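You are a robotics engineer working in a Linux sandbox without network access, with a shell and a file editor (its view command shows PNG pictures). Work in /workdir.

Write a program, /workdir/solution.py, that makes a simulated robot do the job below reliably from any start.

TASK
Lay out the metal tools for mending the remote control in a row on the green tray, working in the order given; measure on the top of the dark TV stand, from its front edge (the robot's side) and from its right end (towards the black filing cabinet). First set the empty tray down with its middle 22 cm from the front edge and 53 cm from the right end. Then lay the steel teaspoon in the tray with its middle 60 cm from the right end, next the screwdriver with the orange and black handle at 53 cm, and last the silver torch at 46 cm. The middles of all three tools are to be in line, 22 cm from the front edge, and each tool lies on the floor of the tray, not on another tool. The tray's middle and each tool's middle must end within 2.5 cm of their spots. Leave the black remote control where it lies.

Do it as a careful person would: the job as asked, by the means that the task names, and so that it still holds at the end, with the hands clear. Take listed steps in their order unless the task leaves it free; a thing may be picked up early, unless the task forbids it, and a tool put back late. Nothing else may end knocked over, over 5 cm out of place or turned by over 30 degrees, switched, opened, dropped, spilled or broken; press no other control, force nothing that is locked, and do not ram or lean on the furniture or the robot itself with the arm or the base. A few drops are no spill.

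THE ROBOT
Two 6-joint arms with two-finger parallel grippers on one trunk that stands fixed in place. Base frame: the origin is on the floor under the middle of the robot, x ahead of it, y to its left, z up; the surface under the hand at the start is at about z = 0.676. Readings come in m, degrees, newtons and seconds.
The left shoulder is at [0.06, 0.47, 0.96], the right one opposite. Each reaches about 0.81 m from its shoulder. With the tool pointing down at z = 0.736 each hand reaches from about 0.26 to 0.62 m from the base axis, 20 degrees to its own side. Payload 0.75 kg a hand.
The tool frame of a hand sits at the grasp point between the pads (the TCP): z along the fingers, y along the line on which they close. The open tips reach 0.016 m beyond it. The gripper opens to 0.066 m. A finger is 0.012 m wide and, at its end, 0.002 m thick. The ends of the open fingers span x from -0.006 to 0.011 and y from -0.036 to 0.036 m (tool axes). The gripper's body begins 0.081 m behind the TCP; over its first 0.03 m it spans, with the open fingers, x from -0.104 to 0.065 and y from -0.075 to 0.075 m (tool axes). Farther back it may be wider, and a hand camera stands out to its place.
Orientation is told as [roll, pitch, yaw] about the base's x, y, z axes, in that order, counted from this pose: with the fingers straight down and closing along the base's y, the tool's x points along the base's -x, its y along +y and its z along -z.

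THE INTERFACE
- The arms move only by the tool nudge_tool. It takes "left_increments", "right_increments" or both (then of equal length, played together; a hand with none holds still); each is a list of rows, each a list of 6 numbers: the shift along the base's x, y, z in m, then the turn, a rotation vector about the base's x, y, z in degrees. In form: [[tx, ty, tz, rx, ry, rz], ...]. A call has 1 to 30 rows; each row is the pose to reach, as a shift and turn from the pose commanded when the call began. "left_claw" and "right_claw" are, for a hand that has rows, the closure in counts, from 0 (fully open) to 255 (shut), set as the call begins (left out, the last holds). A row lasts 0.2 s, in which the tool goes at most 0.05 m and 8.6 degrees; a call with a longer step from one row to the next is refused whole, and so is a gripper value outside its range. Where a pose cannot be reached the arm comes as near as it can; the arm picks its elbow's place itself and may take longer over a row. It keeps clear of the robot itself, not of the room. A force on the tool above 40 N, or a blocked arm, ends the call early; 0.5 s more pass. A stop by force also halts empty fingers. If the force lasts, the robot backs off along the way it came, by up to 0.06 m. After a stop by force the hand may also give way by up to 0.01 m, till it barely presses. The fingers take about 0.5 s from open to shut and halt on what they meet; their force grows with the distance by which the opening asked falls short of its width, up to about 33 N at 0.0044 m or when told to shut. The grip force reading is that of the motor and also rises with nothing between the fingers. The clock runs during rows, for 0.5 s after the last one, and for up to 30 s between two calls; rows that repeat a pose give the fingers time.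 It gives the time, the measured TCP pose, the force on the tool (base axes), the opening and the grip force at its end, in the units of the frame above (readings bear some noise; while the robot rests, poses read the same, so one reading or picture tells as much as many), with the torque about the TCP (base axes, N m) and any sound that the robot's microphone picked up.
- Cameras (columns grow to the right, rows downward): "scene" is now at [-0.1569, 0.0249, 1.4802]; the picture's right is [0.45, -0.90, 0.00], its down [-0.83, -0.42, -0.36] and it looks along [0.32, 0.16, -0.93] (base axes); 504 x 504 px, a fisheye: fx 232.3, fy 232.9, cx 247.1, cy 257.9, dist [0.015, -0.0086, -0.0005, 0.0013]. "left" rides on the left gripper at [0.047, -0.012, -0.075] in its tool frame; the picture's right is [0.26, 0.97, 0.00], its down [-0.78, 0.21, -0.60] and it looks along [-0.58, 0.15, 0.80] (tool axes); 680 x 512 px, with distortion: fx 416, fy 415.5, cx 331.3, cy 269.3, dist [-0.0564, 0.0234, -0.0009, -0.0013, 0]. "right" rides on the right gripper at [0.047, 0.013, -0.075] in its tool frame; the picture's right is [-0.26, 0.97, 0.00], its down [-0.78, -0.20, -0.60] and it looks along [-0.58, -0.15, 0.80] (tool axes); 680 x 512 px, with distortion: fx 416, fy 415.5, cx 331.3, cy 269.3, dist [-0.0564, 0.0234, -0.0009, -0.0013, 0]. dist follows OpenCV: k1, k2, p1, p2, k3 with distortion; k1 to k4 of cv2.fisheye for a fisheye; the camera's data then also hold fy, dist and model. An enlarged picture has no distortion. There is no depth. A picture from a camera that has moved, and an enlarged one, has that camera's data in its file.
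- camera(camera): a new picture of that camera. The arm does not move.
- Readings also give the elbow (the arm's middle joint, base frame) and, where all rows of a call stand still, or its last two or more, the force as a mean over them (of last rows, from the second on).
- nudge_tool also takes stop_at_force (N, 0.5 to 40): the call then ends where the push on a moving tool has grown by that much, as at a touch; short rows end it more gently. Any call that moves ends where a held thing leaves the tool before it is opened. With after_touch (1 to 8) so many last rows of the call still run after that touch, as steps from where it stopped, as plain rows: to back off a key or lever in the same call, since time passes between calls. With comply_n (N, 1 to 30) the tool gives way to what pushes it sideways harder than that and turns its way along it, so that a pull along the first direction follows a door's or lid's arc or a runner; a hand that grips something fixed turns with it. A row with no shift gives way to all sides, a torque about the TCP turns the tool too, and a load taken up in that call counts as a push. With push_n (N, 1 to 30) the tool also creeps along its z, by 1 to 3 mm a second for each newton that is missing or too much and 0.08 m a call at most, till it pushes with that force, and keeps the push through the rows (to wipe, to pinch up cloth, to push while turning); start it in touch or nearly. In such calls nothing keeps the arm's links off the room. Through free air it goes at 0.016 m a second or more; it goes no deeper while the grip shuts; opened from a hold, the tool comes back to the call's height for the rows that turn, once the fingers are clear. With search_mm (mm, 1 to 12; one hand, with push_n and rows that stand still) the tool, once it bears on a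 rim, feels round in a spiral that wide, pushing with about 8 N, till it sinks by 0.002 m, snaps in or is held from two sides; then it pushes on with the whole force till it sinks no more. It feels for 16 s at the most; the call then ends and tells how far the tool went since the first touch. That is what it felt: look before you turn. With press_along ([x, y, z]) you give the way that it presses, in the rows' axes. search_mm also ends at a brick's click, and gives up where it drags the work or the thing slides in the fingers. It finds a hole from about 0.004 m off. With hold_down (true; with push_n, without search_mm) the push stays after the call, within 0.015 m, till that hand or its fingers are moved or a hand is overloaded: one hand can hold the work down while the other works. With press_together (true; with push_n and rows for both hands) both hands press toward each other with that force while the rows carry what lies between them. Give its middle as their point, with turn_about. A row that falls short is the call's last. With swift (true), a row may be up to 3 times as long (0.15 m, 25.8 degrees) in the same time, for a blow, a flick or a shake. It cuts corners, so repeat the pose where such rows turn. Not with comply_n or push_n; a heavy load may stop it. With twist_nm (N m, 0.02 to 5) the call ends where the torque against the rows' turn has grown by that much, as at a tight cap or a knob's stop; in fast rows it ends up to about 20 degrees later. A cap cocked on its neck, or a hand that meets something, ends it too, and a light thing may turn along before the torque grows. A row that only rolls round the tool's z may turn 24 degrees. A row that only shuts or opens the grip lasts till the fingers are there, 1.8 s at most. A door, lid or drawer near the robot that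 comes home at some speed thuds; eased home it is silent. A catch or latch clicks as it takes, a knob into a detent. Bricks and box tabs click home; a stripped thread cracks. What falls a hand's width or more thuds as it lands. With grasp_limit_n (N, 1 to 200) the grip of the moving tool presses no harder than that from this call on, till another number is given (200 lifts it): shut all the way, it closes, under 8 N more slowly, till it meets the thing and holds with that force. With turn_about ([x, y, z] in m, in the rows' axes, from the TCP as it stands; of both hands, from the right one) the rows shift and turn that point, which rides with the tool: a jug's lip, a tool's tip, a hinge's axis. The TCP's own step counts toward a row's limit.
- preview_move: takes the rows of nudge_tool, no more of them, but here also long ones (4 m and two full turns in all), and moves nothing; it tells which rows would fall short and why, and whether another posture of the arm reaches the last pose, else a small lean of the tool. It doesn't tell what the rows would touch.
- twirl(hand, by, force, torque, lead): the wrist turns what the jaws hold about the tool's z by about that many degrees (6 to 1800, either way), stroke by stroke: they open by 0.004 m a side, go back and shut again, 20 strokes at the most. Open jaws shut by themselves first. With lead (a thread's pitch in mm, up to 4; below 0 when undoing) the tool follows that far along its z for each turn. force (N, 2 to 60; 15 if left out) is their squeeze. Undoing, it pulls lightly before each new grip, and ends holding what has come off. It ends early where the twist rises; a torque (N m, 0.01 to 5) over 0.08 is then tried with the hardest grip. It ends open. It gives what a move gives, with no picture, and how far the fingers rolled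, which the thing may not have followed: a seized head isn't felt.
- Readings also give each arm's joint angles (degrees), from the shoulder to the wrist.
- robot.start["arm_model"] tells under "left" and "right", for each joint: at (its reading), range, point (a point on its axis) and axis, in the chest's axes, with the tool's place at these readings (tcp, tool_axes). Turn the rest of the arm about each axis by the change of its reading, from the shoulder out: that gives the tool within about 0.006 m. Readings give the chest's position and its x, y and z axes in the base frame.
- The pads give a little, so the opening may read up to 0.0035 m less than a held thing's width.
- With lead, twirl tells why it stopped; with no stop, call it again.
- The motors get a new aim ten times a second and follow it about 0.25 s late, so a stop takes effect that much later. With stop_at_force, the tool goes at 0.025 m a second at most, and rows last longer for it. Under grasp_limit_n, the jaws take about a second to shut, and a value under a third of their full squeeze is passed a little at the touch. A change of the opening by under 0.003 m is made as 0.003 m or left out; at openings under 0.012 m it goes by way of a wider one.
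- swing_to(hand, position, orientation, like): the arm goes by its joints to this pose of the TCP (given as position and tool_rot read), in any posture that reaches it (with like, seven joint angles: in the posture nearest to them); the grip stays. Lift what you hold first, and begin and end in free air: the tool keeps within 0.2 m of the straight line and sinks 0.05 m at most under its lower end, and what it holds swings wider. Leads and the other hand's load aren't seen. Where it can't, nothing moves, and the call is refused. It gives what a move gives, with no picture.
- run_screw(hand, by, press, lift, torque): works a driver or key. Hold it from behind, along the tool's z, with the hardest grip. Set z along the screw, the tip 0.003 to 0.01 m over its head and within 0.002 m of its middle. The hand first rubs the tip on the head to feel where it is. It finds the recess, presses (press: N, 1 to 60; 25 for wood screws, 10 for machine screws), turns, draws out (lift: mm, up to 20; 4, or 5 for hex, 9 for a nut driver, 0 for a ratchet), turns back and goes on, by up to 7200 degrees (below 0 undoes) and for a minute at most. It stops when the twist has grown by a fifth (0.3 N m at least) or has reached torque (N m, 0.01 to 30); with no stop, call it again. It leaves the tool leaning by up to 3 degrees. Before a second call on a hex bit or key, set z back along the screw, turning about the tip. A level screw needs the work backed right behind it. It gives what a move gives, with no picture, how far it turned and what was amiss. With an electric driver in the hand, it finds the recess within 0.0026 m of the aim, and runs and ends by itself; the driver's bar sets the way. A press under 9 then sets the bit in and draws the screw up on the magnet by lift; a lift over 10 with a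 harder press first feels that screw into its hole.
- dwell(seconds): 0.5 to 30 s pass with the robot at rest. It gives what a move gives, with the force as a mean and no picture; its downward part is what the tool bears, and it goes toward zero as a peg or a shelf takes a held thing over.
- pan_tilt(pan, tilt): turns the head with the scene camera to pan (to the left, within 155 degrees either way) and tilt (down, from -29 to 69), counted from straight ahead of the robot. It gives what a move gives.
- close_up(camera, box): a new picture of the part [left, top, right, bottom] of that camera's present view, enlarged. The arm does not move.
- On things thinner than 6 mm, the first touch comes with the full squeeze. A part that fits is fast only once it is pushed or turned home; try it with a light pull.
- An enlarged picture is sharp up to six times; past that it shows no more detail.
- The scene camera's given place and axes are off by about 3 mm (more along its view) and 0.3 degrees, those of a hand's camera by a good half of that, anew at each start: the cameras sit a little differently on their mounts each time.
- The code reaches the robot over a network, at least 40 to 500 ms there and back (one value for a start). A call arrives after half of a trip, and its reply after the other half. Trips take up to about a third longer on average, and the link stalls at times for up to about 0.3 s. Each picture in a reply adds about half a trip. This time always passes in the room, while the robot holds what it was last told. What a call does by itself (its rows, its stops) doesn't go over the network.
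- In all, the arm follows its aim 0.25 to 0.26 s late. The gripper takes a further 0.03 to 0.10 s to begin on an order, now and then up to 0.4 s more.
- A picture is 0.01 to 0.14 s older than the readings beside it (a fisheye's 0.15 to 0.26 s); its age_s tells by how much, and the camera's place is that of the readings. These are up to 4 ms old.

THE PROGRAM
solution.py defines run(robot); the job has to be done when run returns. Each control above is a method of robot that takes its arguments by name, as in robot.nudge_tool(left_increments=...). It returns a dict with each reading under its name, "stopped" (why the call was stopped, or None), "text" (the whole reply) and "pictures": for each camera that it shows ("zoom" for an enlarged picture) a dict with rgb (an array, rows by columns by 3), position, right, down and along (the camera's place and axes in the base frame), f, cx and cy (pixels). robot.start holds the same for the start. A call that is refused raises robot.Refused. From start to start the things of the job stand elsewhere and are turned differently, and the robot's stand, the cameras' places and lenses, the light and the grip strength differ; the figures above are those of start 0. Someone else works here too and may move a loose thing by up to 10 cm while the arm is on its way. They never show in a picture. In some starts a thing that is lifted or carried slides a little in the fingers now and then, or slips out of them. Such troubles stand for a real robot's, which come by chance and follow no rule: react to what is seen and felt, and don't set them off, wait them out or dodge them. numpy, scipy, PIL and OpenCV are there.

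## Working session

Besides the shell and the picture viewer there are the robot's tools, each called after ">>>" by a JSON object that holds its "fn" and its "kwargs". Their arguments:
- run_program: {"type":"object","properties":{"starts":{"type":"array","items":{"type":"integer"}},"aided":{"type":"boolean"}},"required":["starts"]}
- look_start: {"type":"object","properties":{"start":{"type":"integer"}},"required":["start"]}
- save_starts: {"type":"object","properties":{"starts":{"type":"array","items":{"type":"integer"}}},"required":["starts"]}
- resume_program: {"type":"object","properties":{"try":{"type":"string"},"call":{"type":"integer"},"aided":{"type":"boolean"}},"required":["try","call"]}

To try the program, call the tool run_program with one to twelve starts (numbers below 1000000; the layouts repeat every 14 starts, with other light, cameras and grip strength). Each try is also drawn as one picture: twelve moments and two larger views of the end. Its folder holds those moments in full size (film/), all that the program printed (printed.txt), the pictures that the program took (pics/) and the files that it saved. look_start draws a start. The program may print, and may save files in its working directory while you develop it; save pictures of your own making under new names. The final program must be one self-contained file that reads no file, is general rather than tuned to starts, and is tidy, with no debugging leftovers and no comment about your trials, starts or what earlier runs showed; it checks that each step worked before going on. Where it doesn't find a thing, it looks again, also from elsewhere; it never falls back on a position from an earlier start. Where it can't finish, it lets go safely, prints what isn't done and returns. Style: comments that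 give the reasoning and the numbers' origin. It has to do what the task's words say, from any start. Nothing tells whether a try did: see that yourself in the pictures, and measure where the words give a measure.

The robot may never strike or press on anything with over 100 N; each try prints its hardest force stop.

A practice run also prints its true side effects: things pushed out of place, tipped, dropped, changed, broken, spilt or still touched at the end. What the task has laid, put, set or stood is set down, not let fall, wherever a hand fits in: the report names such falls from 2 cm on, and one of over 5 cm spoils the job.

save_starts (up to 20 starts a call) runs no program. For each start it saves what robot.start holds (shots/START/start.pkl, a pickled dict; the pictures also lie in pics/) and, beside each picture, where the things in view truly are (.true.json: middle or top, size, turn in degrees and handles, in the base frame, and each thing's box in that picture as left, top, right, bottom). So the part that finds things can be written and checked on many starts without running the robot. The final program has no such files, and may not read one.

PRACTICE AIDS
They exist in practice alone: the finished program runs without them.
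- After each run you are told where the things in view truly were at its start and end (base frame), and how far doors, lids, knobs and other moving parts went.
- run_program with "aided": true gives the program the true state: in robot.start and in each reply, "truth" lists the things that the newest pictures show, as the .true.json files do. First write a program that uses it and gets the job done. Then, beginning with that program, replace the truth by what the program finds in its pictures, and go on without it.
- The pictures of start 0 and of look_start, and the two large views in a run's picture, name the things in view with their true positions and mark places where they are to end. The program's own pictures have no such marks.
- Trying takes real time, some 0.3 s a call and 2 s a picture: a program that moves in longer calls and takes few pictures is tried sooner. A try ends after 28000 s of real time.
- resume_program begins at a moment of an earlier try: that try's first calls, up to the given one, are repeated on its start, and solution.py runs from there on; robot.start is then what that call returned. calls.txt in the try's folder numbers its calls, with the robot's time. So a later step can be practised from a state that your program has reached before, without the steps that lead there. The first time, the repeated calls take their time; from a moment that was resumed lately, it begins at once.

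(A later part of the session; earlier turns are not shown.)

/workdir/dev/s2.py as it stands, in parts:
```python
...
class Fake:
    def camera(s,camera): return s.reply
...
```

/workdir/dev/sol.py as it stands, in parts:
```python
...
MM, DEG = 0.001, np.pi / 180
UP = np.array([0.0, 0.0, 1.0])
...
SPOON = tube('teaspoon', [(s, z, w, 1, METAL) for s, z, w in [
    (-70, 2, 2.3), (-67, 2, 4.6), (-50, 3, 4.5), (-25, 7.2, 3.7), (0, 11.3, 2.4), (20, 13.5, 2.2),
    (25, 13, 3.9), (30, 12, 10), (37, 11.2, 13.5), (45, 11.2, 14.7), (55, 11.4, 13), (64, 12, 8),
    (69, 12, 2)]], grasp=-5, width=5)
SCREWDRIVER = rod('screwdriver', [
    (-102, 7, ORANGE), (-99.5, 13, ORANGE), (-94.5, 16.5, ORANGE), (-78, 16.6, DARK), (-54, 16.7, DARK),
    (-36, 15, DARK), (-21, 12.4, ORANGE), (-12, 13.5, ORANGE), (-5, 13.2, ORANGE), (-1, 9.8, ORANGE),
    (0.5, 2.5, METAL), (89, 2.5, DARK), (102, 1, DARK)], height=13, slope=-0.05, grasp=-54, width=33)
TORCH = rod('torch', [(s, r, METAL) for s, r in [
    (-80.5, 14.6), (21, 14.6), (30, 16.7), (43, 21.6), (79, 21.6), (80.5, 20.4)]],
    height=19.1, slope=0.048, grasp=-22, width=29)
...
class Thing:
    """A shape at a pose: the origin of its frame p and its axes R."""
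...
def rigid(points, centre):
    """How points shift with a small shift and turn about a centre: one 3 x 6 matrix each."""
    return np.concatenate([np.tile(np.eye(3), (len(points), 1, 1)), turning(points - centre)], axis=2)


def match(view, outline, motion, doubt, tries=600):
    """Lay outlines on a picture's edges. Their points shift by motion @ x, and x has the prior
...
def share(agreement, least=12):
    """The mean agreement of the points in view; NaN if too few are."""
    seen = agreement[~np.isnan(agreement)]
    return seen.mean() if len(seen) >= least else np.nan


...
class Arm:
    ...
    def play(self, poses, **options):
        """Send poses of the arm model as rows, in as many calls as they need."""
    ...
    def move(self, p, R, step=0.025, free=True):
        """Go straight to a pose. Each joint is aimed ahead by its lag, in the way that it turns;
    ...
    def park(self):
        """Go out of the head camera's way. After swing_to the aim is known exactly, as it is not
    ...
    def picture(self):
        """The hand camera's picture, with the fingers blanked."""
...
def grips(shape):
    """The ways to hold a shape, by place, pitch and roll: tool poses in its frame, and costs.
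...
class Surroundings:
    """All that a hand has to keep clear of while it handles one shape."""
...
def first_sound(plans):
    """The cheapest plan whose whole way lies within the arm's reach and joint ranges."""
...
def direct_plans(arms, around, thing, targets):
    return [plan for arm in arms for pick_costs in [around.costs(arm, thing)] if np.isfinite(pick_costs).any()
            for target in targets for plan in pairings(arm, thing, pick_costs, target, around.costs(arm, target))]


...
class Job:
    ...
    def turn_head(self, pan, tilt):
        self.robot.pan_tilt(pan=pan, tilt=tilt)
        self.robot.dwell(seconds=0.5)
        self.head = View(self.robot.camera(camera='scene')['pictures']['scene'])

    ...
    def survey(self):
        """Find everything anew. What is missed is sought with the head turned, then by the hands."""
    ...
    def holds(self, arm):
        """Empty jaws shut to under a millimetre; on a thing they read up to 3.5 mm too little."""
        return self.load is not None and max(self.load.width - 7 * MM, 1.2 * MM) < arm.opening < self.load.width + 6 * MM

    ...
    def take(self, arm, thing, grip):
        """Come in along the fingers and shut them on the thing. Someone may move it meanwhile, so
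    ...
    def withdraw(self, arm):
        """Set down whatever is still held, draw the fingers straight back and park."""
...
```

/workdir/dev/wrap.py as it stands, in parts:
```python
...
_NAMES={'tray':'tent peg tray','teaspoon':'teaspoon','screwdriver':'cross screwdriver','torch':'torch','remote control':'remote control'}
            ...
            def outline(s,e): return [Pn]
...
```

```bash
cd /workdir; for s in 2 3; do echo == $s; grep -E 'SURVEY|PLAN|held|>>|STOP' runs/012_start$s/dev.txt | cut -c1-210; done
```

```text
== 2
[ 10    10] SURVEY 1 6.0s goal [419  49] tray [409 275] -180 e[-1 -5] | scre [ 550 -160] -0 e[-1 -3] | torc [ 368 -251] 0 e[ 0 -3] | teas [296 -78] -90 e[ 0 -4] | remo [ 418 -348] 0 e[-2  0]
[ 10    10] PLAN 377 5.7 right screwdriver head 0 pitch -20 rolls 0 0 to [ 540. -350.    0.] 90
[ 10    10] >> right hand: screwdriver to [ 0.5 -0.3]
[ 30    46]   held 8 x [ 1.  -0.4  0.5] [-0.1  1.5 -0.6] share 0.68 n 64 slide [-0.1 -0.8] 0.6 truth (array([ 0.5, -0.4,  0.8]), 91.0, 1)
[ 41    63] SURVEY 9 5.6s goal [419  49] tray [409 275] -180 e[-1 -5] | scre [ 539 -354] 91 e[ 1 -2] | torc [ 368 -251] 1 e[ 0 -3] | teas [296 -78] -90 e[ 0 -4] | remo [ 418 -348] 0 e[-2  0]
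[ 41    63] PLAN 657 5.4 left teaspoon head 0 pitch -20 rolls 0 0 to [577. 400.   0.] -90
[ 41    63] >> left hand: teaspoon to [0.6 0.4]
[ 64   104]   held 16 x [ 0.9 -1.1  0.7] [ 0.1 -0.5 -0.4] share 0.95 n 19 slide [-1.   0.6] 0.3 truth (array([0.6, 0.4, 0.7]), -90.0, 3)
[ 75   120] SURVEY 17 5.7s goal [419  49] tray [410 275] -180 e[ 0 -5] | scre [ 539 -354] 91 e[ 1 -2] | torc [ 368 -251] 1 e[ 0 -3] | teas [574 400] -90 e[-4 -6] | remo [ 418 -348] 0 e[-2  0]
[ 75   120] PLAN 10 1.0 left tray head 2 pitch 0 rolls 0 0 to [419.  49.   0.] -180
[ 75   120] >> left hand: tray to [0.4 0. ]
[ 89   147] STOP stopped in row 7 (left hand): the held thing left the tool; the comman [[0.2881, 0.1511, 0.7399], [0.2591, -0.4399, 1.0474]]
[ 94   156] >> the left arm stopped: stopped in row 7 (left hand): the held thing left the tool; the commanded pose is now the measured one
[ 97   156] SURVEY 22 5.4s goal [419  49] tray [408 213] 1 e[ 0 -4] | scre [ 539 -354] 91 e[ 1 -2] | torc [ 368 -251] 1 e[ 0 -3] | teas [574 400] -90 e[-4 -6] | remo [ 418 -348] 0 e[-2  0]
[ 97   156] PLAN 11 0.3 left tray head 1 pitch 0 rolls 0 0 to [419.  49.   0.] 0
[ 97   156] >> left hand: tray to [0.4 0. ]
[112   183]   held 27 x [-0.3 -0.5  0.2] [ 2.1 -0.2 -0.2] share nan n 3 slide [-0.  0.] 0.0 truth (array([0.4, 0.1, 0.7]), 0.0, 2)
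[123   197] SURVEY 28 5.3s goal [419  49] tray [421  50] 0 e[ 0 -4] | scre [ 539 -354] 91 e[ 1 -2] | torc [ 368 -251] 1 e[ 0 -3] | teas [574 400] -90 e[-4 -6] | remo [ 418 -348] 0 e[-2  0]
[123   197] PLAN 17 1.4 left teaspoon head 0 pitch -10 rolls 0 0 to [420. 119.   4.] 0
[123   197] >> left hand: teaspoon to [0.4 0.1]
[137   225] >> the teaspoon has moved
[140   225] SURVEY 32 5.1s goal [419  49] tray [421  50] 0 e[ 0 -4] | scre [ 539 -354] 91 e[ 1 -2] | torc [ 368 -251] 0 e[ 0 -3] | teas [614 364] -82 e[-3 -5] TILT13 z0.683 | remo [ 418 -348] 0 e[-2  0]
[140   225] NOPLAN 0
[140   225] NOPLAN 0
[140   225] >> no way is found to bring the teaspoon to its spot
[143   225] SURVEY 33 5.1s goal [419  49] tray [422  50] -180 e[ 1 -4] | scre [ 539 -354] 91 e[ 1 -2] | torc [ 368 -251] 1 e[ 0 -3] | teas [613 364] -82 e[-4 -5] TILT13 z0.683 | remo [ 418 -348] 0 e[-2  0]
[143   225] NOPLAN 0
[143   225] NOPLAN 0
[143   225] >> no way is found to bring the teaspoon to its spot
[146   225] SURVEY 34 5.4s goal [419  49] tray [421  50] 0 e[ 0 -4] | scre [ 539 -354] 91 e[ 1 -2] | torc [ 368 -251] 1 e[ 0 -3] | teas [614 364] -82 e[-3 -5] TILT13 z0.683 | remo [ 418 -348] 0 e[-2  0]
[146   225] NOPLAN 0
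[146   225] NOPLAN 0
[146   225] >> no way is found to bring the teaspoon to its spot
[149   225] SURVEY 35 5.2s goal [419  49] tray [421  50] -180 e[ 0 -4] | scre [ 539 -354] 91 e[ 1 -2] | torc [ 368 -251] 1 e[ 0 -3] | teas [613 364] -82 e[-4 -5] TILT13 z0.683 | remo [ 418 -348] 0 e[-2  0]
[149   225] >> Not done: the teaspoon is not on its spot, the screwdriver is not on its spot, the torch is not on its spot.
== 3
[ 10    10] SURVEY 1 5.9s goal [521   8] tray [562 139] -0 e[2 3] | scre [ 521 -306] -1 e[-3  4] | torc [ 529 -373] 0 e[-2  3] | teas [ 334 -266] -90 e[-2  4] | remo [ 475 -430] -5 e[-7 10]
[ 10    10] PLAN 10 1.9 left tray head 1 pitch -20 rolls 0 0 to [521.   8.   0.] -1
[ 10    10] >> left hand: tray to [0.5 0. ]
[ 30    46]   held 8 x [ 0.2 -0.2  0.1] [ 0.8 -0.  -0. ] share nan n 3 slide [0. 0.] -0.0 truth (array([0.5, 0. , 0.7]), 0.0, 3)
[ 41    62] SURVEY 9 5.8s goal [521   8] tray [522   5] 179 e[2 3] | scre [ 521 -306] -1 e[-3  4] | torc [ 528 -373] -0 e[-3  3] | teas [ 334 -266] -90 e[-2  4] | remo [ 475 -430] -5 e[-7 10]
[ 41    62] NOPLAN 0
[ 41    62] PLAN 374 4.8 right teaspoon head 1 pitch 0 rolls 0 0 to [341. -60.   0.] -91
[ 41    62] >> right hand: teaspoon to [ 0.3 -0.1]
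[ 61   100] STOP stopped in row 5 (right hand): the held thing left the tool; the comma [[0.2594, 0.4404, 1.0481], [0.3356, -0.2619, 0.7481]]
[ 66   109] >> the right arm stopped: stopped in row 5 (right hand): the held thing left the tool; the commanded pose is now the measured one
[ 69   109] SURVEY 16 5.7s goal [521   8] tray [522   5] 179 e[2 3] | scre [ 521 -306] -1 e[-3  4] | torc [ 529 -373] -0 e[-2  3] | teas [ 332 -254] -89 e[-3  5] | remo [ 475 -430] -5 e[-7 10]
[ 69   109] NOPLAN 0
[ 69   109] PLAN 374 4.8 right teaspoon head 1 pitch 0 rolls 0 0 to [341. -60.   0.] -91
[ 69   109] >> right hand: teaspoon to [ 0.3 -0.1]
[ 81   140] >> the teaspoon is not where it was seen
[ 84   140] SURVEY 20 5.4s goal [521   8] tray [522   5] 179 e[2 3] | scre [ 521 -306] -1 e[-3  4] | torc [ 529 -373] 0 e[-2  3] | teas [ 341 -336] -89 e[-3  5] | remo [ 475 -430] -5 e[-7 10]
[ 84   140] NOPLAN 0
[ 84   140] PLAN 365 5.4 right teaspoon head 0 pitch -20 rolls 0 0 to [341.  -0.   0.] 89
[ 84   140] >> right hand: teaspoon to [ 0.3 -0. ]
[ 97   169] STOP stopped in row 7 (right hand): the held thing left the tool; the comma [[0.2595, 0.4406, 1.0486], [0.349, -0.337, 0.7613]]
[101   179] >> the right arm stopped: stopped in row 7 (right hand): the held thing left the tool; the commanded pose is now the measured one
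[104   179] SURVEY 25 5.4s goal [521   8] tray [522   5] 179 e[2 3] | scre [ 521 -306] -1 e[-3  4] | torc [ 529 -373] -0 e[-2  3] | teas [ 346 -322] -87 e[-2  4] TILT13 z0.683 | remo [ 475 -430] -5 e[-7 10]
[104   179] NOPLAN 0
[104   179] PLAN 374 5.2 right teaspoon head 1 pitch 0 rolls 0 0 to [341. -60.   0.] -91
[104   179] >> right hand: teaspoon to [ 0.3 -0.1]
[120   212]   held 30 x [0.3 0.3 0.2] [-0.  -0.2  0.3] share 0.66 n 20 slide [-0.3 -0.3] -0.3 truth (array([ 0.3, -0.1,  0.7]), -93.0, 14)
[131   229] SURVEY 31 5.3s goal [521   8] tray [522   5] 179 e[2 3] | scre [ 521 -306] -0 e[-3  4] | torc [ 529 -373] -0 e[-2  3] | teas [340 -58] -95 e[-1  5] TILT18 z0.683 | remo [ 475 -430] -5 e[-7 10]
[131   229] PLAN 6 4.1 left teaspoon head 0 pitch -30 rolls 0 0 to [523.  78.   4.] -1
[131   229] >> left hand: teaspoon to [0.5 0.1]
[146   260] STOP stopped in row 7 (left hand): the held thing left the tool; the comman [[0.41, -0.003, 0.7674], [0.2592, -0.4396, 1.0471]]
[150   269] >> the left arm stopped: stopped in row 7 (left hand): the held thing left the tool; the commanded pose is now the measured one
[153   269] SURVEY 36 5.2s goal [521   8] tray [522   5] 179 e[1 3] | scre [ 521 -306] -1 e[-3  4] | torc [ 529 -373] 0 e[-2  3] | teas [380 -17] -87 e[-1  3] TILT5 z0.683 | remo [ 475 -430] -5 e[-7 10]
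[153   269] NOPLAN 0
[153   269] NOPLAN 0
[153   269] >> no way is found to bring the teaspoon to its spot
[156   269] SURVEY 37 5.2s goal [521   8] tray [522   5] 179 e[1 3] | scre [ 521 -306] -1 e[-3  4] | torc [ 529 -373] 0 e[-2  3] | teas [380 -16] -87 e[-1  4] TILT5 z0.683 | remo [ 475 -430] -5 e[-7 10]
[156   269] NOPLAN 0
[156   269] NOPLAN 0
[156   269] >> no way is found to bring the teaspoon to its spot
[159   269] SURVEY 38 5.5s goal [521   8] tray [522   5] 179 e[1 3] | scre [ 521 -306] -1 e[-3  4] | torc [ 529 -373] 0 e[-2  3] | teas [380 -16] -88 e[-1  4] TILT5 z0.683 | remo [ 475 -430] -5 e[-7 10]
[159   269] NOPLAN 0
[159   269] NOPLAN 0
[159   269] >> no way is found to bring the teaspoon to its spot
[162   269] SURVEY 39 5.4s goal [521   8] tray [522   5] 179 e[1 3] | scre [ 521 -306] -1 e[-3  4] | torc [ 529 -373] -0 e[-2  3] | teas [380 -16] -88 e[-1  4] TILT5 z0.683 | remo [ 475 -430] -5 e[-7 10]
[162   269] >> Not done: the teaspoon is not on its spot, the screwdriver is not on its spot, the torch is not on its spot.
```

```bash
cd /workdir; echo == 11; grep -E 'SURVEY|PLAN|held|>>|STOP' runs/012_start11/dev.txt | cut -c1-210; echo == 9; grep -n 'torch to' runs/012_start9/dev.txt; awk '/torch to/{f=1} f{print; n++} n>42{exit}' runs/012_start9/dev.txt | cut -c1-200
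```

```text
== 11
[ 10     9] SURVEY 1 6.0s goal [424  -2] tray [394 266] -180 e[2 2] | scre [ 541 -202] -0 e[ 3 -1] | torc [ 448 -325] 1 e[ 5 -2] | teas [ 297 -105] -90 e[ 2 -1] | remo [ 423 -388] 0 e[3 0]
[ 10     9] PLAN 573 2.4 right screwdriver head 0 pitch -10 rolls 0 0 to [ 525. -251.    0.] 0
[ 10     9] >> right hand: screwdriver to [ 0.5 -0.3]
[ 31    44]   held 8 x [-0.8  1.1  1. ] [-0.1  0.   0.1] share 0.5 n 60 slide [0.9 1. ] -0.1 truth (array([ 0.5, -0.2,  0.8]), 0.0, 0)
[ 42    59] SURVEY 9 5.6s goal [424  -1] tray [394 265] -180 e[2 1] | scre [ 523 -251] -0 e[ 3 -1] | torc [ 448 -325] 1 e[ 5 -2] | teas [ 297 -105] -90 e[ 2 -1] | remo [ 423 -388] 0 e[3 0]
[ 42    59] PLAN 476 7.1 left teaspoon head 0 pitch -30 rolls 0 0 to [582. 350.   0.] -90
[ 42    59] >> left hand: teaspoon to [0.6 0.3]
[ 63    98]   held 16 x [-0.7  0.2 -0. ] [-0.  -0.3 -0.1] share 0.92 n 17 slide [ 0.2 -0.6] 0.1 truth (array([0.6, 0.3, 0.7]), -91.0, 2)
[ 75   115] SURVEY 17 5.6s goal [424  -1] tray [394 265] -180 e[2 1] | scre [ 523 -251] -0 e[ 3 -1] | torc [ 448 -325] 1 e[ 5 -2] | teas [583 344] -91 e[1 2] TILT5 z0.683 | remo [ 423 -388] 0 e[3 0]
[ 75   115] PLAN 3 2.6 left tray head 2 pitch 0 rolls 0 0 to [424.  -1.   0.] -180
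[ 75   115] >> left hand: tray to [ 0.4 -0. ]
[ 88   140] STOP stopped in row 5 (left hand): the held thing left the tool; the comman [[0.2691, 0.2511, 0.7406], [0.259, -0.4397, 1.048]]
[ 93   150] >> the left arm stopped: stopped in row 5 (left hand): the held thing left the tool; the commanded pose is now the measured one
[ 96   150] SURVEY 22 5.3s goal [424  -1] tray [395 265] -180 e[2 1] | scre [ 523 -251] -0 e[ 3 -1] | torc [ 448 -325] 1 e[ 5 -2] | teas [583 344] -91 e[1 2] TILT5 z0.683 | remo [ 423 -388] 0 e[3 0]
[ 96   150] PLAN 3 2.6 left tray head 2 pitch 0 rolls 0 0 to [424.  -1.   0.] -180
[ 96   150] >> left hand: tray to [ 0.4 -0. ]
[113   180] STOP stopped in row 10 (left hand): the held thing left the tool; the comma [[0.2873, 0.0716, 0.7383], [0.259, -0.4401, 1.0477]]
[118   189] >> the left arm stopped: stopped in row 10 (left hand): the held thing left the tool; the commanded pose is now the measured one
[121   189] SURVEY 27 5.6s goal [424  -1] tray [409 146] 2 e[3 0] | scre [ 523 -251] -0 e[ 3 -1] | torc [ 448 -325] 1 e[ 5 -2] | teas [583 344] -91 e[1 2] TILT5 z0.683 | remo [ 423 -388] 0 e[3 0]
[121   189] PLAN 18 1.2 left tray head 1 pitch -10 rolls 0 0 to [424.  -1.   0.] 0
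[121   189] >> left hand: tray to [ 0.4 -0. ]
[136   216]   held 32 x [-0.1  0.1 -0. ] [-0.3  0.   0. ] share nan n 3 slide [0. 0.] 0.0 truth (array([0.4, 0. , 0.7]), 0.0, 3)
[147   231] SURVEY 33 5.0s goal [424  -1] tray [427  -4] 0 e[4 0] | scre [ 523 -251] -0 e[ 3 -1] | torc [ 448 -325] 1 e[ 5 -2] | teas [583 344] -91 e[1 2] TILT5 z0.683 | remo [ 423 -388] 0 e[3 0]
[147   231] PLAN 14 2.5 left teaspoon head 0 pitch -20 rolls 2 0 to [425.  69.   4.] 0
[147   231] >> left hand: teaspoon to [0.4 0.1]
[163   260]   held 38 x [ 4.2 -0.1  0.9] [ 0.  -0.7 -0.1] share 0.94 n 18 slide [-3.7 -0.1] 0.1 truth (array([0.4, 0.1, 0.8]), -3.0, 18)
[174   275] SURVEY 39 4.9s goal [424  -1] tray [427  -4] 0 e[4 0] | scre [ 523 -251] -0 e[ 3 -1] | torc [ 448 -325] 1 e[ 5 -2] | teas [428  59] -6 e[1 0] TILT18 z0.687 | remo [ 423 -388] 0 e[3 0]
[174   275] PLAN 16 1.4 left teaspoon head 0 pitch -20 rolls 0 0 to [425.  69.   4.] 0
[174   275] >> left hand: teaspoon to [0.4 0.1]
[190   300]   held 44 x [-0.8 -0.  -0.3] [-0.   0.4 -0. ] share 0.98 n 16 slide [ 0.6 -0. ] 0.0 truth (array([0.4, 0.1, 0.8]), 2.0, 19)
[201   315] SURVEY 45 4.9s goal [424  -1] tray [427  -4] 0 e[4 0] | scre [ 523 -251] -0 e[ 3 -1] | torc [ 448 -325] 1 e[ 5 -2] | teas [425  67] 1 e[1 0] TILT18 z0.687 | remo [ 423 -388] 0 e[3 0]
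[201   315] PLAN 12 2.1 right screwdriver head 0 pitch -10 rolls 0 2 to [425.  -1.   4.] 0
[201   315] >> right hand: screwdriver to [ 0.4 -0. ]
[217   341]   held 50 x [0.9 1.1 2.1] [-0.  -0.2  0.7] share 0.73 n 62 slide [-0.5  0.9] -0.7 truth (array([0.4, 0. , 0.8]), -1.0, 11)
[228   356] SURVEY 51 5.0s goal [424  -1] tray [427  -2] -180 e[4 0] | scre [422   6] -1 e[2 0] | torc [ 448 -325] 1 e[ 5 -2] | teas [426  69] 1 e[2 0] TILT18 z0.687 | remo [ 423 -388] 0 e[3 0]
[228   356] PLAN 18 2.8 right torch head 0 pitch 0 rolls 0 2 to [426. -71.   4.] 0
[228   356] >> right hand: torch to [ 0.4 -0.1]
[244   382]   held 56 x [5.1 1.  1. ] [-0.1  1.3  0.8] share 0.88 n 32 slide [-5.1  1. ] -0.6 truth (array([ 0.4, -0.1,  0.8]), -1.0, 10)
[255   398] SURVEY 57 5.1s goal [424  -1] tray [427  -2] 0 e[3 0] | scre [422   6] -1 e[2 0] | torc [429 -64] 0 e[ 5 -1] | teas [426  69] 1 e[2 0] TILT18 z0.687 | remo [ 423 -388] 0 e[3 0]
[255   398] >> Done: tray 3 mm off, teaspoon 2 mm off, screwdriver 7 mm off, torch 8 mm off.
== 9
116:[127   219] >> right hand: torch to [ 0.5 -0. ]
[127   219] >> right hand: torch to [ 0.5 -0. ]
[128   228]   grip 66.0 -> 66.0 0.1
[129   231]   move r [ 518 -347  154] miss [1.8 0.6 1.3] F [-12.9, -4.9, 4.3] op 66.0
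[130   231]   cal 30 dp [-0.6  2.7 -1.5] {'st': 0.76, 'torc': 0.73}
[131   232]   move r [ 541 -348   94] miss [ 1.  -1.3  0.3] F [-12.8, -3.6, 6.1] op 66.0
[132   232]   cal 31 dp [-0.1  0.3 -0.1] {'st': 0.72, 'torc': 0.67}
[133   235]   grip 57.0 -> 57.1 0.1
[134   236]   move r [ 552 -348   64] miss [-0.6 -0.6  0.5] F [-11.8, -4.7, 7.3] op 57.1
[135   236]   cal 32 dp [-0.1  0.2  0.1] {'st': 0.69, 'torc': 0.57}
[136   239]   move r [ 561 -348   42] miss [-0.2  0.2  0.1] F [-14.0, -3.6, 7.5] op 57.1
[137   239]   cal 33 dp [-0.2  0.   0.2] {'st': 0.56, 'torc': 0.53}
[138   241]   move r [ 568 -347   24] miss [-0.3  0.6  0.3] F [-12.9, -4.0, 8.5] op 57.1
[139   243]   grip 0.0 -> 29.2 25.5
[140   245]   move r [ 569 -348   93] miss [1.7 0.6 2.4] F [11.9, 4.1, -12.1] op 28.9
[141   250]   move r [453 -18  93] miss [-0.5  1.1  2.1] F [-12.5, -20.8, 2.5] op 28.9
[143   251]   move r [453 -19  89] miss [ 0.2 -0.1  0.1] F [-8.3, -15.0, 3.6] op 28.9
[144   256]   move r [ 568 -347   89] miss [-0.5 -0.   0.5] F [-16.3, -3.3, 2.7] op 28.9
[145   256]   held 34 x [ 1.1 -0.1 -0.2] [ 0.  -1.   0.4] share 0.12 n 44 slide [ 0. -0.] -0.0 truth (array([ 0.6, -0.3,  0.8]), 0.0, 36)
[146   257]   move r [ 568 -347   89] miss [-0.5 -0.   0.7] F [-12.3, -4.4, 1.3] op 28.9
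[147   260]   move r [ 568 -347   42] miss [ 0.6  1.3 -1.3] F [-13.4, -4.8, 6.8] op 28.9
[148   262]   move r [ 568 -347   21] miss [-2.5 -0.6 -2.9] F [-14.4, -4.9, 9.3] op 28.9
[149   264]   grip 45.0 -> 44.9 0.1
[150   266]   move r [ 553 -348   75] miss [-1.5 -2.  -3.2] F [14.4, 5.4, -10.9] op 44.9
[151   268]   move r [ 523 -347  160] miss [-1.6 -0.4 -2.1] F [15.7, 3.5, -6.8] op 44.9
[152   271]   move r [ 260 -440  374] miss [1.  1.3 1. ] F [1.9, 2.4, -9.6] op 44.9
[153   272] >> the tray is not where it was seen
[156   272] SURVEY 35 5.2s goal [472  53] tray [439 161] 10 e[ 4 -2] | scre [435 165] 9 e[2 0] TILT22 z0.695 | torc [ 587 -346] 1 e[ 0 -1] | teas [425 227] 7 e[ 1 -3] TILT18 z0.687 | remo [ 468 -455] 
[156   272] PLAN 16 0.6 left tray head 1 pitch -10 rolls 0 0 to [472.  53.   0.] 0
[156   272] >> left hand: tray to [0.5 0.1]
[157   280]   grip 66.0 -> 66.0 0.0
[158   284]   move l [314 160 155] miss [ 0.  -0.7  2.6] F [-7.6, 9.5, 4.1] op 66.0
[159   284]   cal 36 dp [1.  0.5 0.1] {'st': 0.57, 'tray': 0.93, 'scre': 0.92, 'torc': 0.33, 'teas': 0.95}
[160   286]   move l [314 149  95] miss [0.1 0.5 0.6] F [-6.0, 9.2, 5.9] op 66.0
[161   286]   cal 37 dp [-0.1 -0.1  0. ] {'st': 0.8, 'tray': 0.92, 'scre': 0.91, 'torc': 0.31}
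[162   289]   grip 11.7 -> 12.2 0.0
[163   290]   move l [315 144  65] miss [-0.6  0.5  0.1] F [-5.5, 8.5, 6.4] op 12.2
[164   290]   cal 38 dp [-0.4 -0.2  0.2] {'scre': 0.91}
[165   292]   move l [316 146  75] miss [ 0.2  0.4 -1.9] F [6.7, -9.5, -10.4] op 12.2
[166   294]   move l [313 160 160] miss [ 0.7 -1.1 -0.5] F [7.4, -9.3, -7.3] op 12.2
[167   298]   move l [260 440 374] miss [ 0.3 -0.6 -1.1] F [2.5, -1.7, -7.9] op 12.2
[168   299] >> the tray is not where it was seen
[171   299] SURVEY 39 5.5s goal [472  53] tray [439 161] 10 e[ 4 -2] | scre [435 165] 9 e[2 0] TILT22 z0.695 | torc [ 587 -346] 1 e[ 0 -1] | teas [425 227] 7 e[ 1 -3] TILT18 z0.687 | remo [ 468 -455] 
[171   299] PLAN 16 0.6 left tray head 1 pitch -10 rolls 0 0 to [472.  53.   0.] 0
```

```bash
cd /workdir; ls -ld --time-style=full-iso runs/012_*/dev.txt | awk '{print $7,$9}' | sort | cut -c1-8,19- | tr '\n' ' '; echo; for f in runs/01[12]_*/dev.txt; do awk -v r=${f:5:11} '/PLAN/ && !/NOPLAN/{split($0,a,"] "); split(a[2],b," "); nm=b[5]; pl=b[4]" h"b[7]" p"b[9]" r"b[11]b[12]} /grip 0.0/{g=$NF} /held [0-9]/{if(nm=="torch"||nm=="screwdriver"){s=$0; sub(/.*held [0-9]+ /,"",s); sub(/truth.*\]\),/,"T",s); print nm,r,pl,g"N",s}}' $f; done | sort | cut -c1-170
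```

```text
21:39:53 runs/012_start5/dev.txt 21:40:08 runs/012_start13/dev.txt 21:40:50 runs/012_start12/dev.txt 21:41:07 runs/012_start8/dev.txt 21:41:56 runs/012_start0/dev.txt 21:42:32 runs/012_start3/dev.txt 21:42:32 runs/012_start2/dev.txt 21:43:04 runs/012_start7/dev.txt 21:44:42 runs/012_start6/dev.txt 21:44:58 runs/012_start10/dev.txt 21:46:39 runs/012_start11/dev.txt 22:08:39 runs/012_start9/dev.txt 
screwdriver 011_start1/ right h0 p-20 r02 24.8N x [0.8 0.9 1.7] [0.2 0.5 1.5] share 0.68 n 64 slide [-0.1 -0.1] -1.4 T -2.0, 12)
screwdriver 011_start4/ right h0 p-20 r00 32.8N x [0.2 0.3 3.5] [-0.1  1.2 -0.6] share 0.38 n 61 slide [0. 0.] 0.0 T -1.0, 3)
screwdriver 011_start4/ right h0 p-20 r00 32.8N x [0.3 0.3 3.3] [-0.1  0.5 -0.4] share 0.68 n 62 slide [0.8 0.6] 0.4 T 1.0, 4)
screwdriver 011_start4/ right h0 p-20 r00 33.0N x [-0.4  0.1  1. ] [ 0.1 -0.   0.4] share 0.67 n 65 slide [ 0.7 -0.2] -0.4 T 0.0, 0)
screwdriver 011_start4/ right h0 p-20 r00 33.0N x [-0.7  0.1  0.9] [0.  0.7 0.2] share 0.35 n 66 slide [0. 0.] -0.0 T -1.0, 2)
screwdriver 011_start4/ right h0 p-20 r00 33.1N x [-0.   0.   0.5] [ 0.1 -0.2  0.5] share 0.67 n 65 slide [ 0.2 -0.4] -0.4 T 0.0, 1)
screwdriver 011_start4/ right h0 p-20 r00 33.1N x [0.1 0.2 1.3] [0.1 1.  0.5] share 0.36 n 64 slide [0. 0.] -0.0 T -3.0, 2)
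screwdriver 011_start4/ right h0 p-20 r00 33.1N x [0.2 0.2 0.5] [0.1 0.4 0.4] share 0.34 n 65 slide [0. 0.] -0.0 T -1.0, 1)
screwdriver 011_start4/ right h0 p-20 r00 33.1N x [0.3 0.2 1.2] [ 0.1 -0.   0.6] share 0.65 n 64 slide [ 0.2 -0.4] -0.6 T 0.0, 2)
screwdriver 011_start4/ right h0 p-20 r00 33.1N x [1.  0.1 1.3] [0.1 0.5 0.4] share 0.71 n 65 slide [-0.5 -0.3] -0.4 T 0.0, 1)
screwdriver 011_start4/ right h0 p-20 r02 32.7N x [-0.7  0.3  2.1] [-0.1  0.4 -0.4] share 0.65 n 64 slide [1.3 1.1] 0.5 T 0.0, 11)
screwdriver 012_start0/ left h0 p-20 r10 32.7N x [-0.3  0.  -0.4] [0.1 0.  0.5] share 0.57 n 62 slide [ 0.2 -0.5] -0.5 T -1.0, 10)
screwdriver 012_start0/ right h0 p-20 r22 33.2N x [1.4 0.2 2.3] [0.1 0.  1. ] share 0.7 n 65 slide [-0.5 -0.2] -1.0 T -1.0, 1)
screwdriver 012_start10 left h0 p-20 r10 32.7N x [-0.2 -0.1 -0.1] [ 0.   0.3 -0.1] share 0.64 n 58 slide [ 0.1 -0. ] 0.1 T -1.0, 10)
screwdriver 012_start10 right h0 p-20 r02 32.8N x [0.  0.3 0.4] [0.1 0.  0.4] share 0.67 n 61 slide [ 0.1 -0. ] -0.4 T -2.0, 28)
screwdriver 012_start10 right h0 p-20 r20 32.6N x [0.4 0.9 1.8] [ 0.3 -0.3  2. ] share 0.55 n 65 slide [ 0.2 -1. ] -2.0 T -1.0, 10)
screwdriver 012_start11 right h0 p-10 r00 33.1N x [-0.8  1.1  1. ] [-0.1  0.   0.1] share 0.5 n 60 slide [0.9 1. ] -0.1 T 0.0, 0)
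screwdriver 012_start11 right h0 p-10 r02 33.1N x [0.9 1.1 2.1] [-0.  -0.2  0.7] share 0.73 n 62 slide [-0.5  0.9] -0.7 T -1.0, 11)
screwdriver 012_start12 right h0 p-20 r12 21.4N x [0.4 0.4 1. ] [-0.3  5.2 -1.4] share 0.74 n 60 slide [-0.1  2.7] 2.3 T 1.0, 21)
screwdriver 012_start13 right h0 p-20 r22 23.2N x [0.2 1.  0.9] [0.2 2.9 1.5] share 0.72 n 65 slide [0.2 0.3] -0.9 T -1.0, 6)
screwdriver 012_start2/ right h0 p-20 r00 33.2N x [ 1.  -0.4  0.5] [-0.1  1.5 -0.6] share 0.68 n 64 slide [-0.1 -0.8] 0.6 T 91.0, 1)
screwdriver 012_start5/ right h0 p-10 r02 24.1N x [-1.5 -0.3  0.5] [-0.  -0.7 -0.7] share 0.7 n 67 slide [1.5 0.3] 0.5 T 0.0, 11)
screwdriver 012_start6/ left h0 p-20 r10 23.2N x [ 0.  1. -1.] [-0.3  0.4 -1.1] share 0.6 n 64 slide [-0.3  2. ] 1.1 T 1.0, 10)
screwdriver 012_start6/ right h0 p-30 r20 23.3N x [-0.7  1.   2. ] [0.2 0.6 1.1] share 0.6 n 63 slide [-0.1  1.6] -1.0 T 91.0, 10)
screwdriver 012_start6/ right h1 p30 r01 23.3N x [-1.1  0.9  0.5] [ 0.1  0.6 -0.5] share 0.9 n 25 slide [-0.8 -0.3] 0.4 T -1.0, 32)
screwdriver 012_start7/ right h0 p-10 r00 30.3N x [ 0.2 -0.4  0.8] [-0.1  0.8 -0.8] share 0.6 n 65 slide [-0.1  0.3] 0.8 T 1.0, 1)
screwdriver 012_start7/ right h0 p-10 r02 30.0N x [ 0.4 -0.4  2.1] [-0.   0.1 -1. ] share 0.72 n 66 slide [-0.   0.8] 0.9 T 0.0, 10)
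screwdriver 012_start8/ right h0 p-20 r02 32.8N x [-1.   0.5  0.2] [-0.  -0.2  0. ] share 0.56 n 62 slide [1.  0.4] -0.1 T 0.0, 11)
screwdriver 012_start9/ right h0 p-30 r12 25.9N x [ 0.1 -0.1  1.8] [-0.   4.9 -0.4] share 0.55 n 57 slide [0.7 1.4] 1.2 T 0.0, 21)
torch 011_start1/ right h0 p-20 r00 24.5N x [ 5.1 -0.9 -0.1] [ 0.  10.5 -0.9] share 0.62 n 44 slide [-4.8 -0.6] 0.9 T -1.0, 13)
torch 011_start4/ right h0 p-20 r00 32.7N x [ 1.6 -0.4 -1.5] [0.1 0.8 0.3] share 0.59 n 44 slide [-2.  -0.5] -0.3 T 0.0, 0)
torch 011_start4/ right h0 p-20 r00 33.2N x [-0.6  0.2 -0.7] [0.  0.  0.2] share 0.59 n 45 slide [0.3 0.1] -0.2 T -1.0, 1)
torch 012_start0/ left h0 p-20 r01 33.1N x [1.9 0.2 1.2] [-0.1  2.6 -0.8] share 0.51 n 42 slide [-1.4 -0. ] 0.3 T 0.0, 10)
torch 012_start0/ right h0 p10 r00 32.7N x [-4.   0.   1.5] [ 0.1  0.5 -1.1] share 0.34 n 25 slide [0. 0.] 0.0 T -90.0, 1)
torch 012_start10 left h0 p-20 r01 33.2N x [-0.5  0.2  0.7] [0.  2.2 0.2] share 0.55 n 43 slide [ 0.7 -0.1] -0.5 T -2.0, 10)
torch 012_start10 right h0 p10 r00 32.8N x [-3.3  0.3  0.9] [ 0.1  0.6 -1. ] share 0.48 n 26 slide [ 0.6 -3.1] 1.0 T -91.0, 1)
torch 012_start11 right h0 p0 r02 32.8N x [5.1 1.  1. ] [-0.1  1.3  0.8] share 0.88 n 32 slide [-5.1  1. ] -0.6 T -1.0, 10)
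torch 012_start12 right h0 p-20 r02 21.0N x [-1.4  0.7  1. ] [0.  0.2 0.5] share 0.57 n 44 slide [1.7 0.6] -0.5 T -1.0, 10)
torch 012_start13 right h0 p-20 r02 23.3N x [2.3 1.  0.8] [ 0.  -0.1  1. ] share 0.63 n 44 slide [-1.8  0.9] -1.0 T -1.0, 10)
torch 012_start5/ right h0 p0 r02 23.8N x [ 3.4 -1.1  0.1] [-0.  -0.6  0.3] share 0.86 n 27 slide [-3.4 -1.2] -0.4 T 0.0, 10)
torch 012_start6/ right h0 p-30 r12 23.1N x [4.6 0.2 1. ] [0.3 1.6 1.6] share 0.5 n 46 slide [-3.5  0.3] -1.3 T -1.0, 20)
torch 012_start7/ right h0 p-10 r02 29.6N x [ 1.7 -0.7  0.4] [ 0.1 -0.3  0.3] share 0.71 n 41 slide [-1.6 -0.7] -0.4 T 0.0, 10)
torch 012_start8/ right h0 p-20 r02 32.7N x [-1.1  0.3  0.3] [ 0.1 -0.1  0.8] share 0.57 n 43 slide [1.1 0. ] -0.8 T -1.0, 9)
torch 012_start9/ right h0 p-20 r02 25.5N x [ 1.1 -0.1 -0.2] [ 0.  -1.   0.4] share 0.12 n 44 slide [ 0. -0.] -0.0 T 0.0, 36)
```

```bash
cd /workdir; python3 - <<'E'
import cv2,numpy as np,glob
ims=[cv2.imread(f) for f in ['runs/012_start9/v034_held.jpg','runs/012_start9/v038_left.jpg','runs/012_start11/v056_held.jpg','runs/012_start2/v030_left.jpg']]
cv2.imwrite('dev/m.png',cv2.resize(np.vstack([np.hstack(ims[:2]),np.hstack(ims[2:])]),None,fx=.8,fy=.8,interpolation=cv2.INTER_AREA))
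E
```

```text
(no output)
```

View /workdir/dev/m.png

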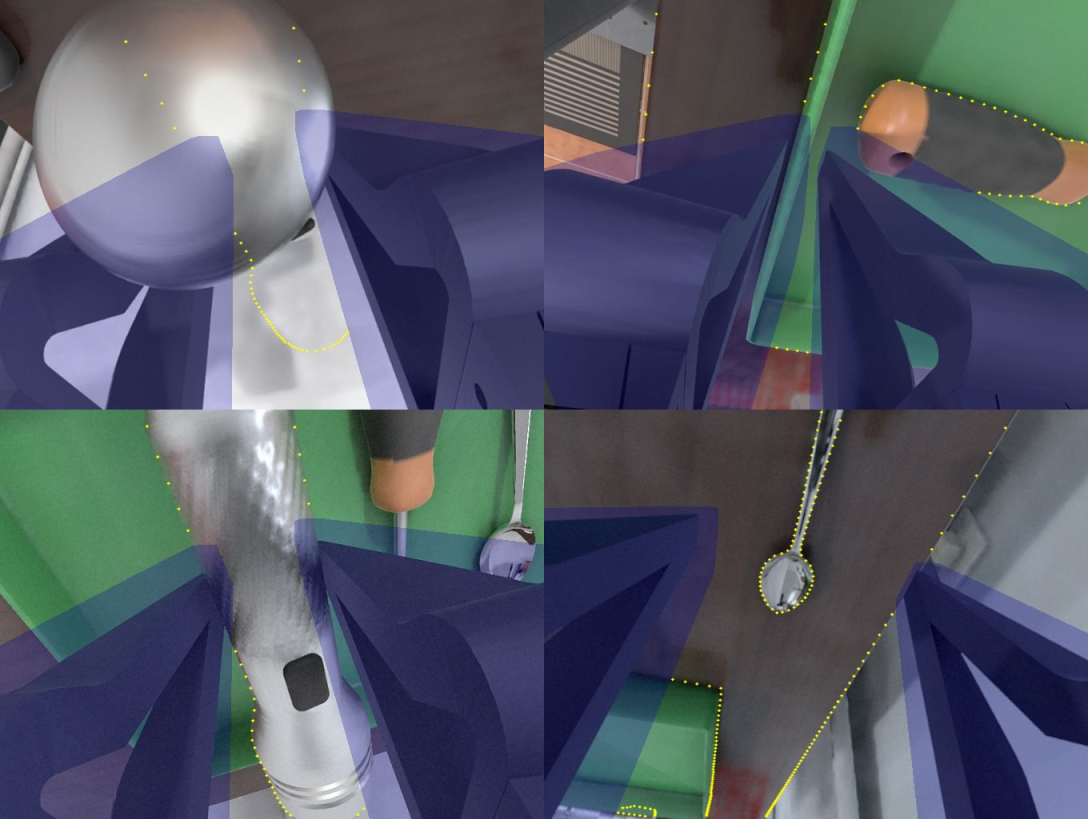

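```bash
cd /workdir; cat > dev/x1.py <<'E'

def _work(self):
    for arm in self.arms: arm.park()
    self.turn_head(0,50); arm=self.arms[1]; k=0
    for shape,ss in ((TORCH,(-15,-3,9)),(SCREWDRIVER,(-60,-50,-40)),(SPOON,(-10,3,15))):
        for s in ss:
            try:
                self.survey(); shape.grasp=s*MM; grips.cache_clear(); t=self.things[shape]
                pl=[p for p in direct_plans([arm],Surroundings(self.stand,self.things,shape),t,[t]) if p.pick[0]//7==0]
                plan=first_sound(pl)
                try:
                    t=self.take(arm,t,plan.pick); p,R=arm.pose; arm.move(p+.03*UP,R,step=.01)
                    for lim in (12,7,4,2.5,1.5,1):
                        arm.play([arm.aim]*8,grasp_limit_n=lim,right_claw=255)
                        view=arm.picture(); p,R=arm.pose; pl_,ax,_=grips(shape)
                        th=Thing(shape,p,0); th.R=R@ax[plan.pick].T; th.p=p-th.R@pl_[plan.pick]
                        o=th.outline(view.p); tb=np.kron(np.eye(2),R)
                        x,_,ag=match(view,o,rigid(o[0],p)@tb,np.diag(np.square([4*MM,1.5*MM,3*MM,DEG,10*DEG,1.5*DEG])),2000)
                        T=[q for q in self.robot.camera(camera='right')['truth'] if q['name']==_NAMES[shape.name]]
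                        print('BAL',shape.name,s,lim,'swivel',round(x[4]/DEG,1),'share',round(float(share(ag)),2),[(q['tilt'],round(q['centre'][2],3)) for q in T],'op',round(arm.opening/MM,1))
                        if T and T[0]['tilt']>12 or not self.holds(arm): break
                    arm.play([arm.aim]*2,grasp_limit_n=200,right_claw=255)
                finally: self.withdraw(arm)
            except Setback as e: print(e)
Job.work=_work
E
cat dev/sol.py dev/wrap.py dev/x1.py > solution.py
```

```text
(no output)
```

>>> {"fn": "run_program", "kwargs": {"starts": [5], "aided": true}}

```text
start 5: the program ran to its end; ended at 438 s after 332 calls; force stops 5, the hardest at 60 N; side effects: none; picture: runs/013_start5/film.png
truly, at the start (base frame, m): tent peg tray middle [0.386, 0.122, 0.696], turned 0.0 degrees; tv stand top top [0.423, -0.021, 0.676], turned -90.0 degrees; teaspoon middle [0.274, -0.218, 0.683], turned -90.0 degrees; cross screwdriver middle [0.424, -0.229, 0.691], turned 0.0 degrees; torch middle [0.392, -0.37, 0.698], turned 0.0 degrees; remote control middle [0.42, -0.495, 0.685], turned -90.0 degrees
truly, at the end (base frame, m): tent peg tray middle [0.386, 0.122, 0.696], turned 0.0 degrees; tv stand top top [0.423, -0.021, 0.676], turned -90.0 degrees; teaspoon middle [0.279, -0.219, 0.683], turned -86.0 degrees; cross screwdriver middle [0.425, -0.226, 0.691], turned 7.0 degrees; torch middle [0.315, -0.337, 0.698], turned 2.0 degrees; exercise ball middle [0.42, 0.687, 0.894], turned -90.0 degrees; remote control middle [0.42, -0.495, 0.685], turned -90.0 degrees
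2
BAL torch -3 4 swivel -0.4 share 0.88 [(1, 0.727)] op 26.5
BAL torch -3 2.5 swivel 24.2 share 0.65 [(26, 0.73)] op 26.7
the right arm stopped: stopped in row 4 (right hand): the force on the tool passed its limit at 40 N (the readings are from after the stop); the commanded pose is now the measured one
the torch is not where it was seen
BAL screwdriver -60 12 swivel -1.0 share 0.74 [(0, 0.72)] op 31.1
BAL screwdriver -60 7 swivel 0.2 share 0.7 [(2, 0.719)] op 31.3
BAL screwdriver -60 4 swivel 10.8 share 0.69 [(12, 0.709)] op 31.3
BAL screwdriver -60 2.5 swivel 10.9 share 0.71 [(12, 0.71)] op 31.3
BAL screwdriver -60 1.5 swivel 10.6 share 0.68 [(13, 0.71)] op 31.3
the right arm stopped: stopped in row 1 (right hand): the force on the tool passed its limit at 60 N (the readings are from after the stop); the commanded pose is now the measured one
BAL screwdriver -50 12 swivel 0.5 share 0.7 [(1, 0.722)] op 30.8
BAL screwdriver -50 7 swivel 3.7 share 0.68 [(4, 0.719)] op 30.8
BAL screwdriver -50 4 swivel 4.7 share 0.69 [(5, 0.719)] op 30.8
BAL screwdriver -50 2.5 swivel 14.9 share 0.64 [(14, 0.712)] op 31.1
BAL screwdriver -40 12 swivel -1.1 share 0.63 [(1, 0.723)] op 30.1
BAL screwdriver -40 7 swivel -1.0 share 0.65 [(1, 0.723)] op 30.4
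BAL screwdriver -40 4 swivel 14.4 share 0.6 [(15, 0.713)] op 30.4
the right arm stopped: stopped in row 1 (right hand): the force on the tool passed its limit at 55 N (the readings are from after the stop); the commanded pose is now the measured one
BAL teaspoon -10 12 swivel -0.4 share 0.94 [(2, 0.719)] op 6.2
BAL teaspoon -10 7 swivel -1.0 share 0.93 [(2, 0.72)] op 6.4
BAL teaspoon -10 4 swivel 0.4 share 0.95 [(3, 0.719)] op 6.7
BAL teaspoon -10 2.5 swivel 5.1 share 0.76 [(29, 0.71)] op 6.9
BAL teaspoon 3 12 swivel -2.0 share 0.84 [(6, 0.713)] op 5.3
BAL teaspoon 3 7 swivel -1.8 share 0.85 [(6, 0.713)] op 5.3
BAL teaspoon 3 4 swivel -0.5 share 0.86 [(6, 0.713)] op 5.5
BAL teaspoon 3 2.5 swivel 0.6 share 0.9 [(6, 0.713)] op 5.7
BAL teaspoon 3 1.5 swivel -1.9 share 0.87 [(6, 0.714)] op 5.7
BAL teaspoon 3 1 swivel 4.7 share 0.9 [(11, 0.713)] op 5.7
BAL teaspoon 15 12 swivel -2.8 share 0.75 [(17, 0.714)] op 3.7
the right arm stopped: stopped in row 4 (right hand): the force on the tool passed its limit at 40 N (the readings are from after the stop); the commanded pose is now the measured one
Not done: the tray is not on its spot, the teaspoon is not on its spot, the screwdriver is not on its spot, the torch is not on its spot.
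```

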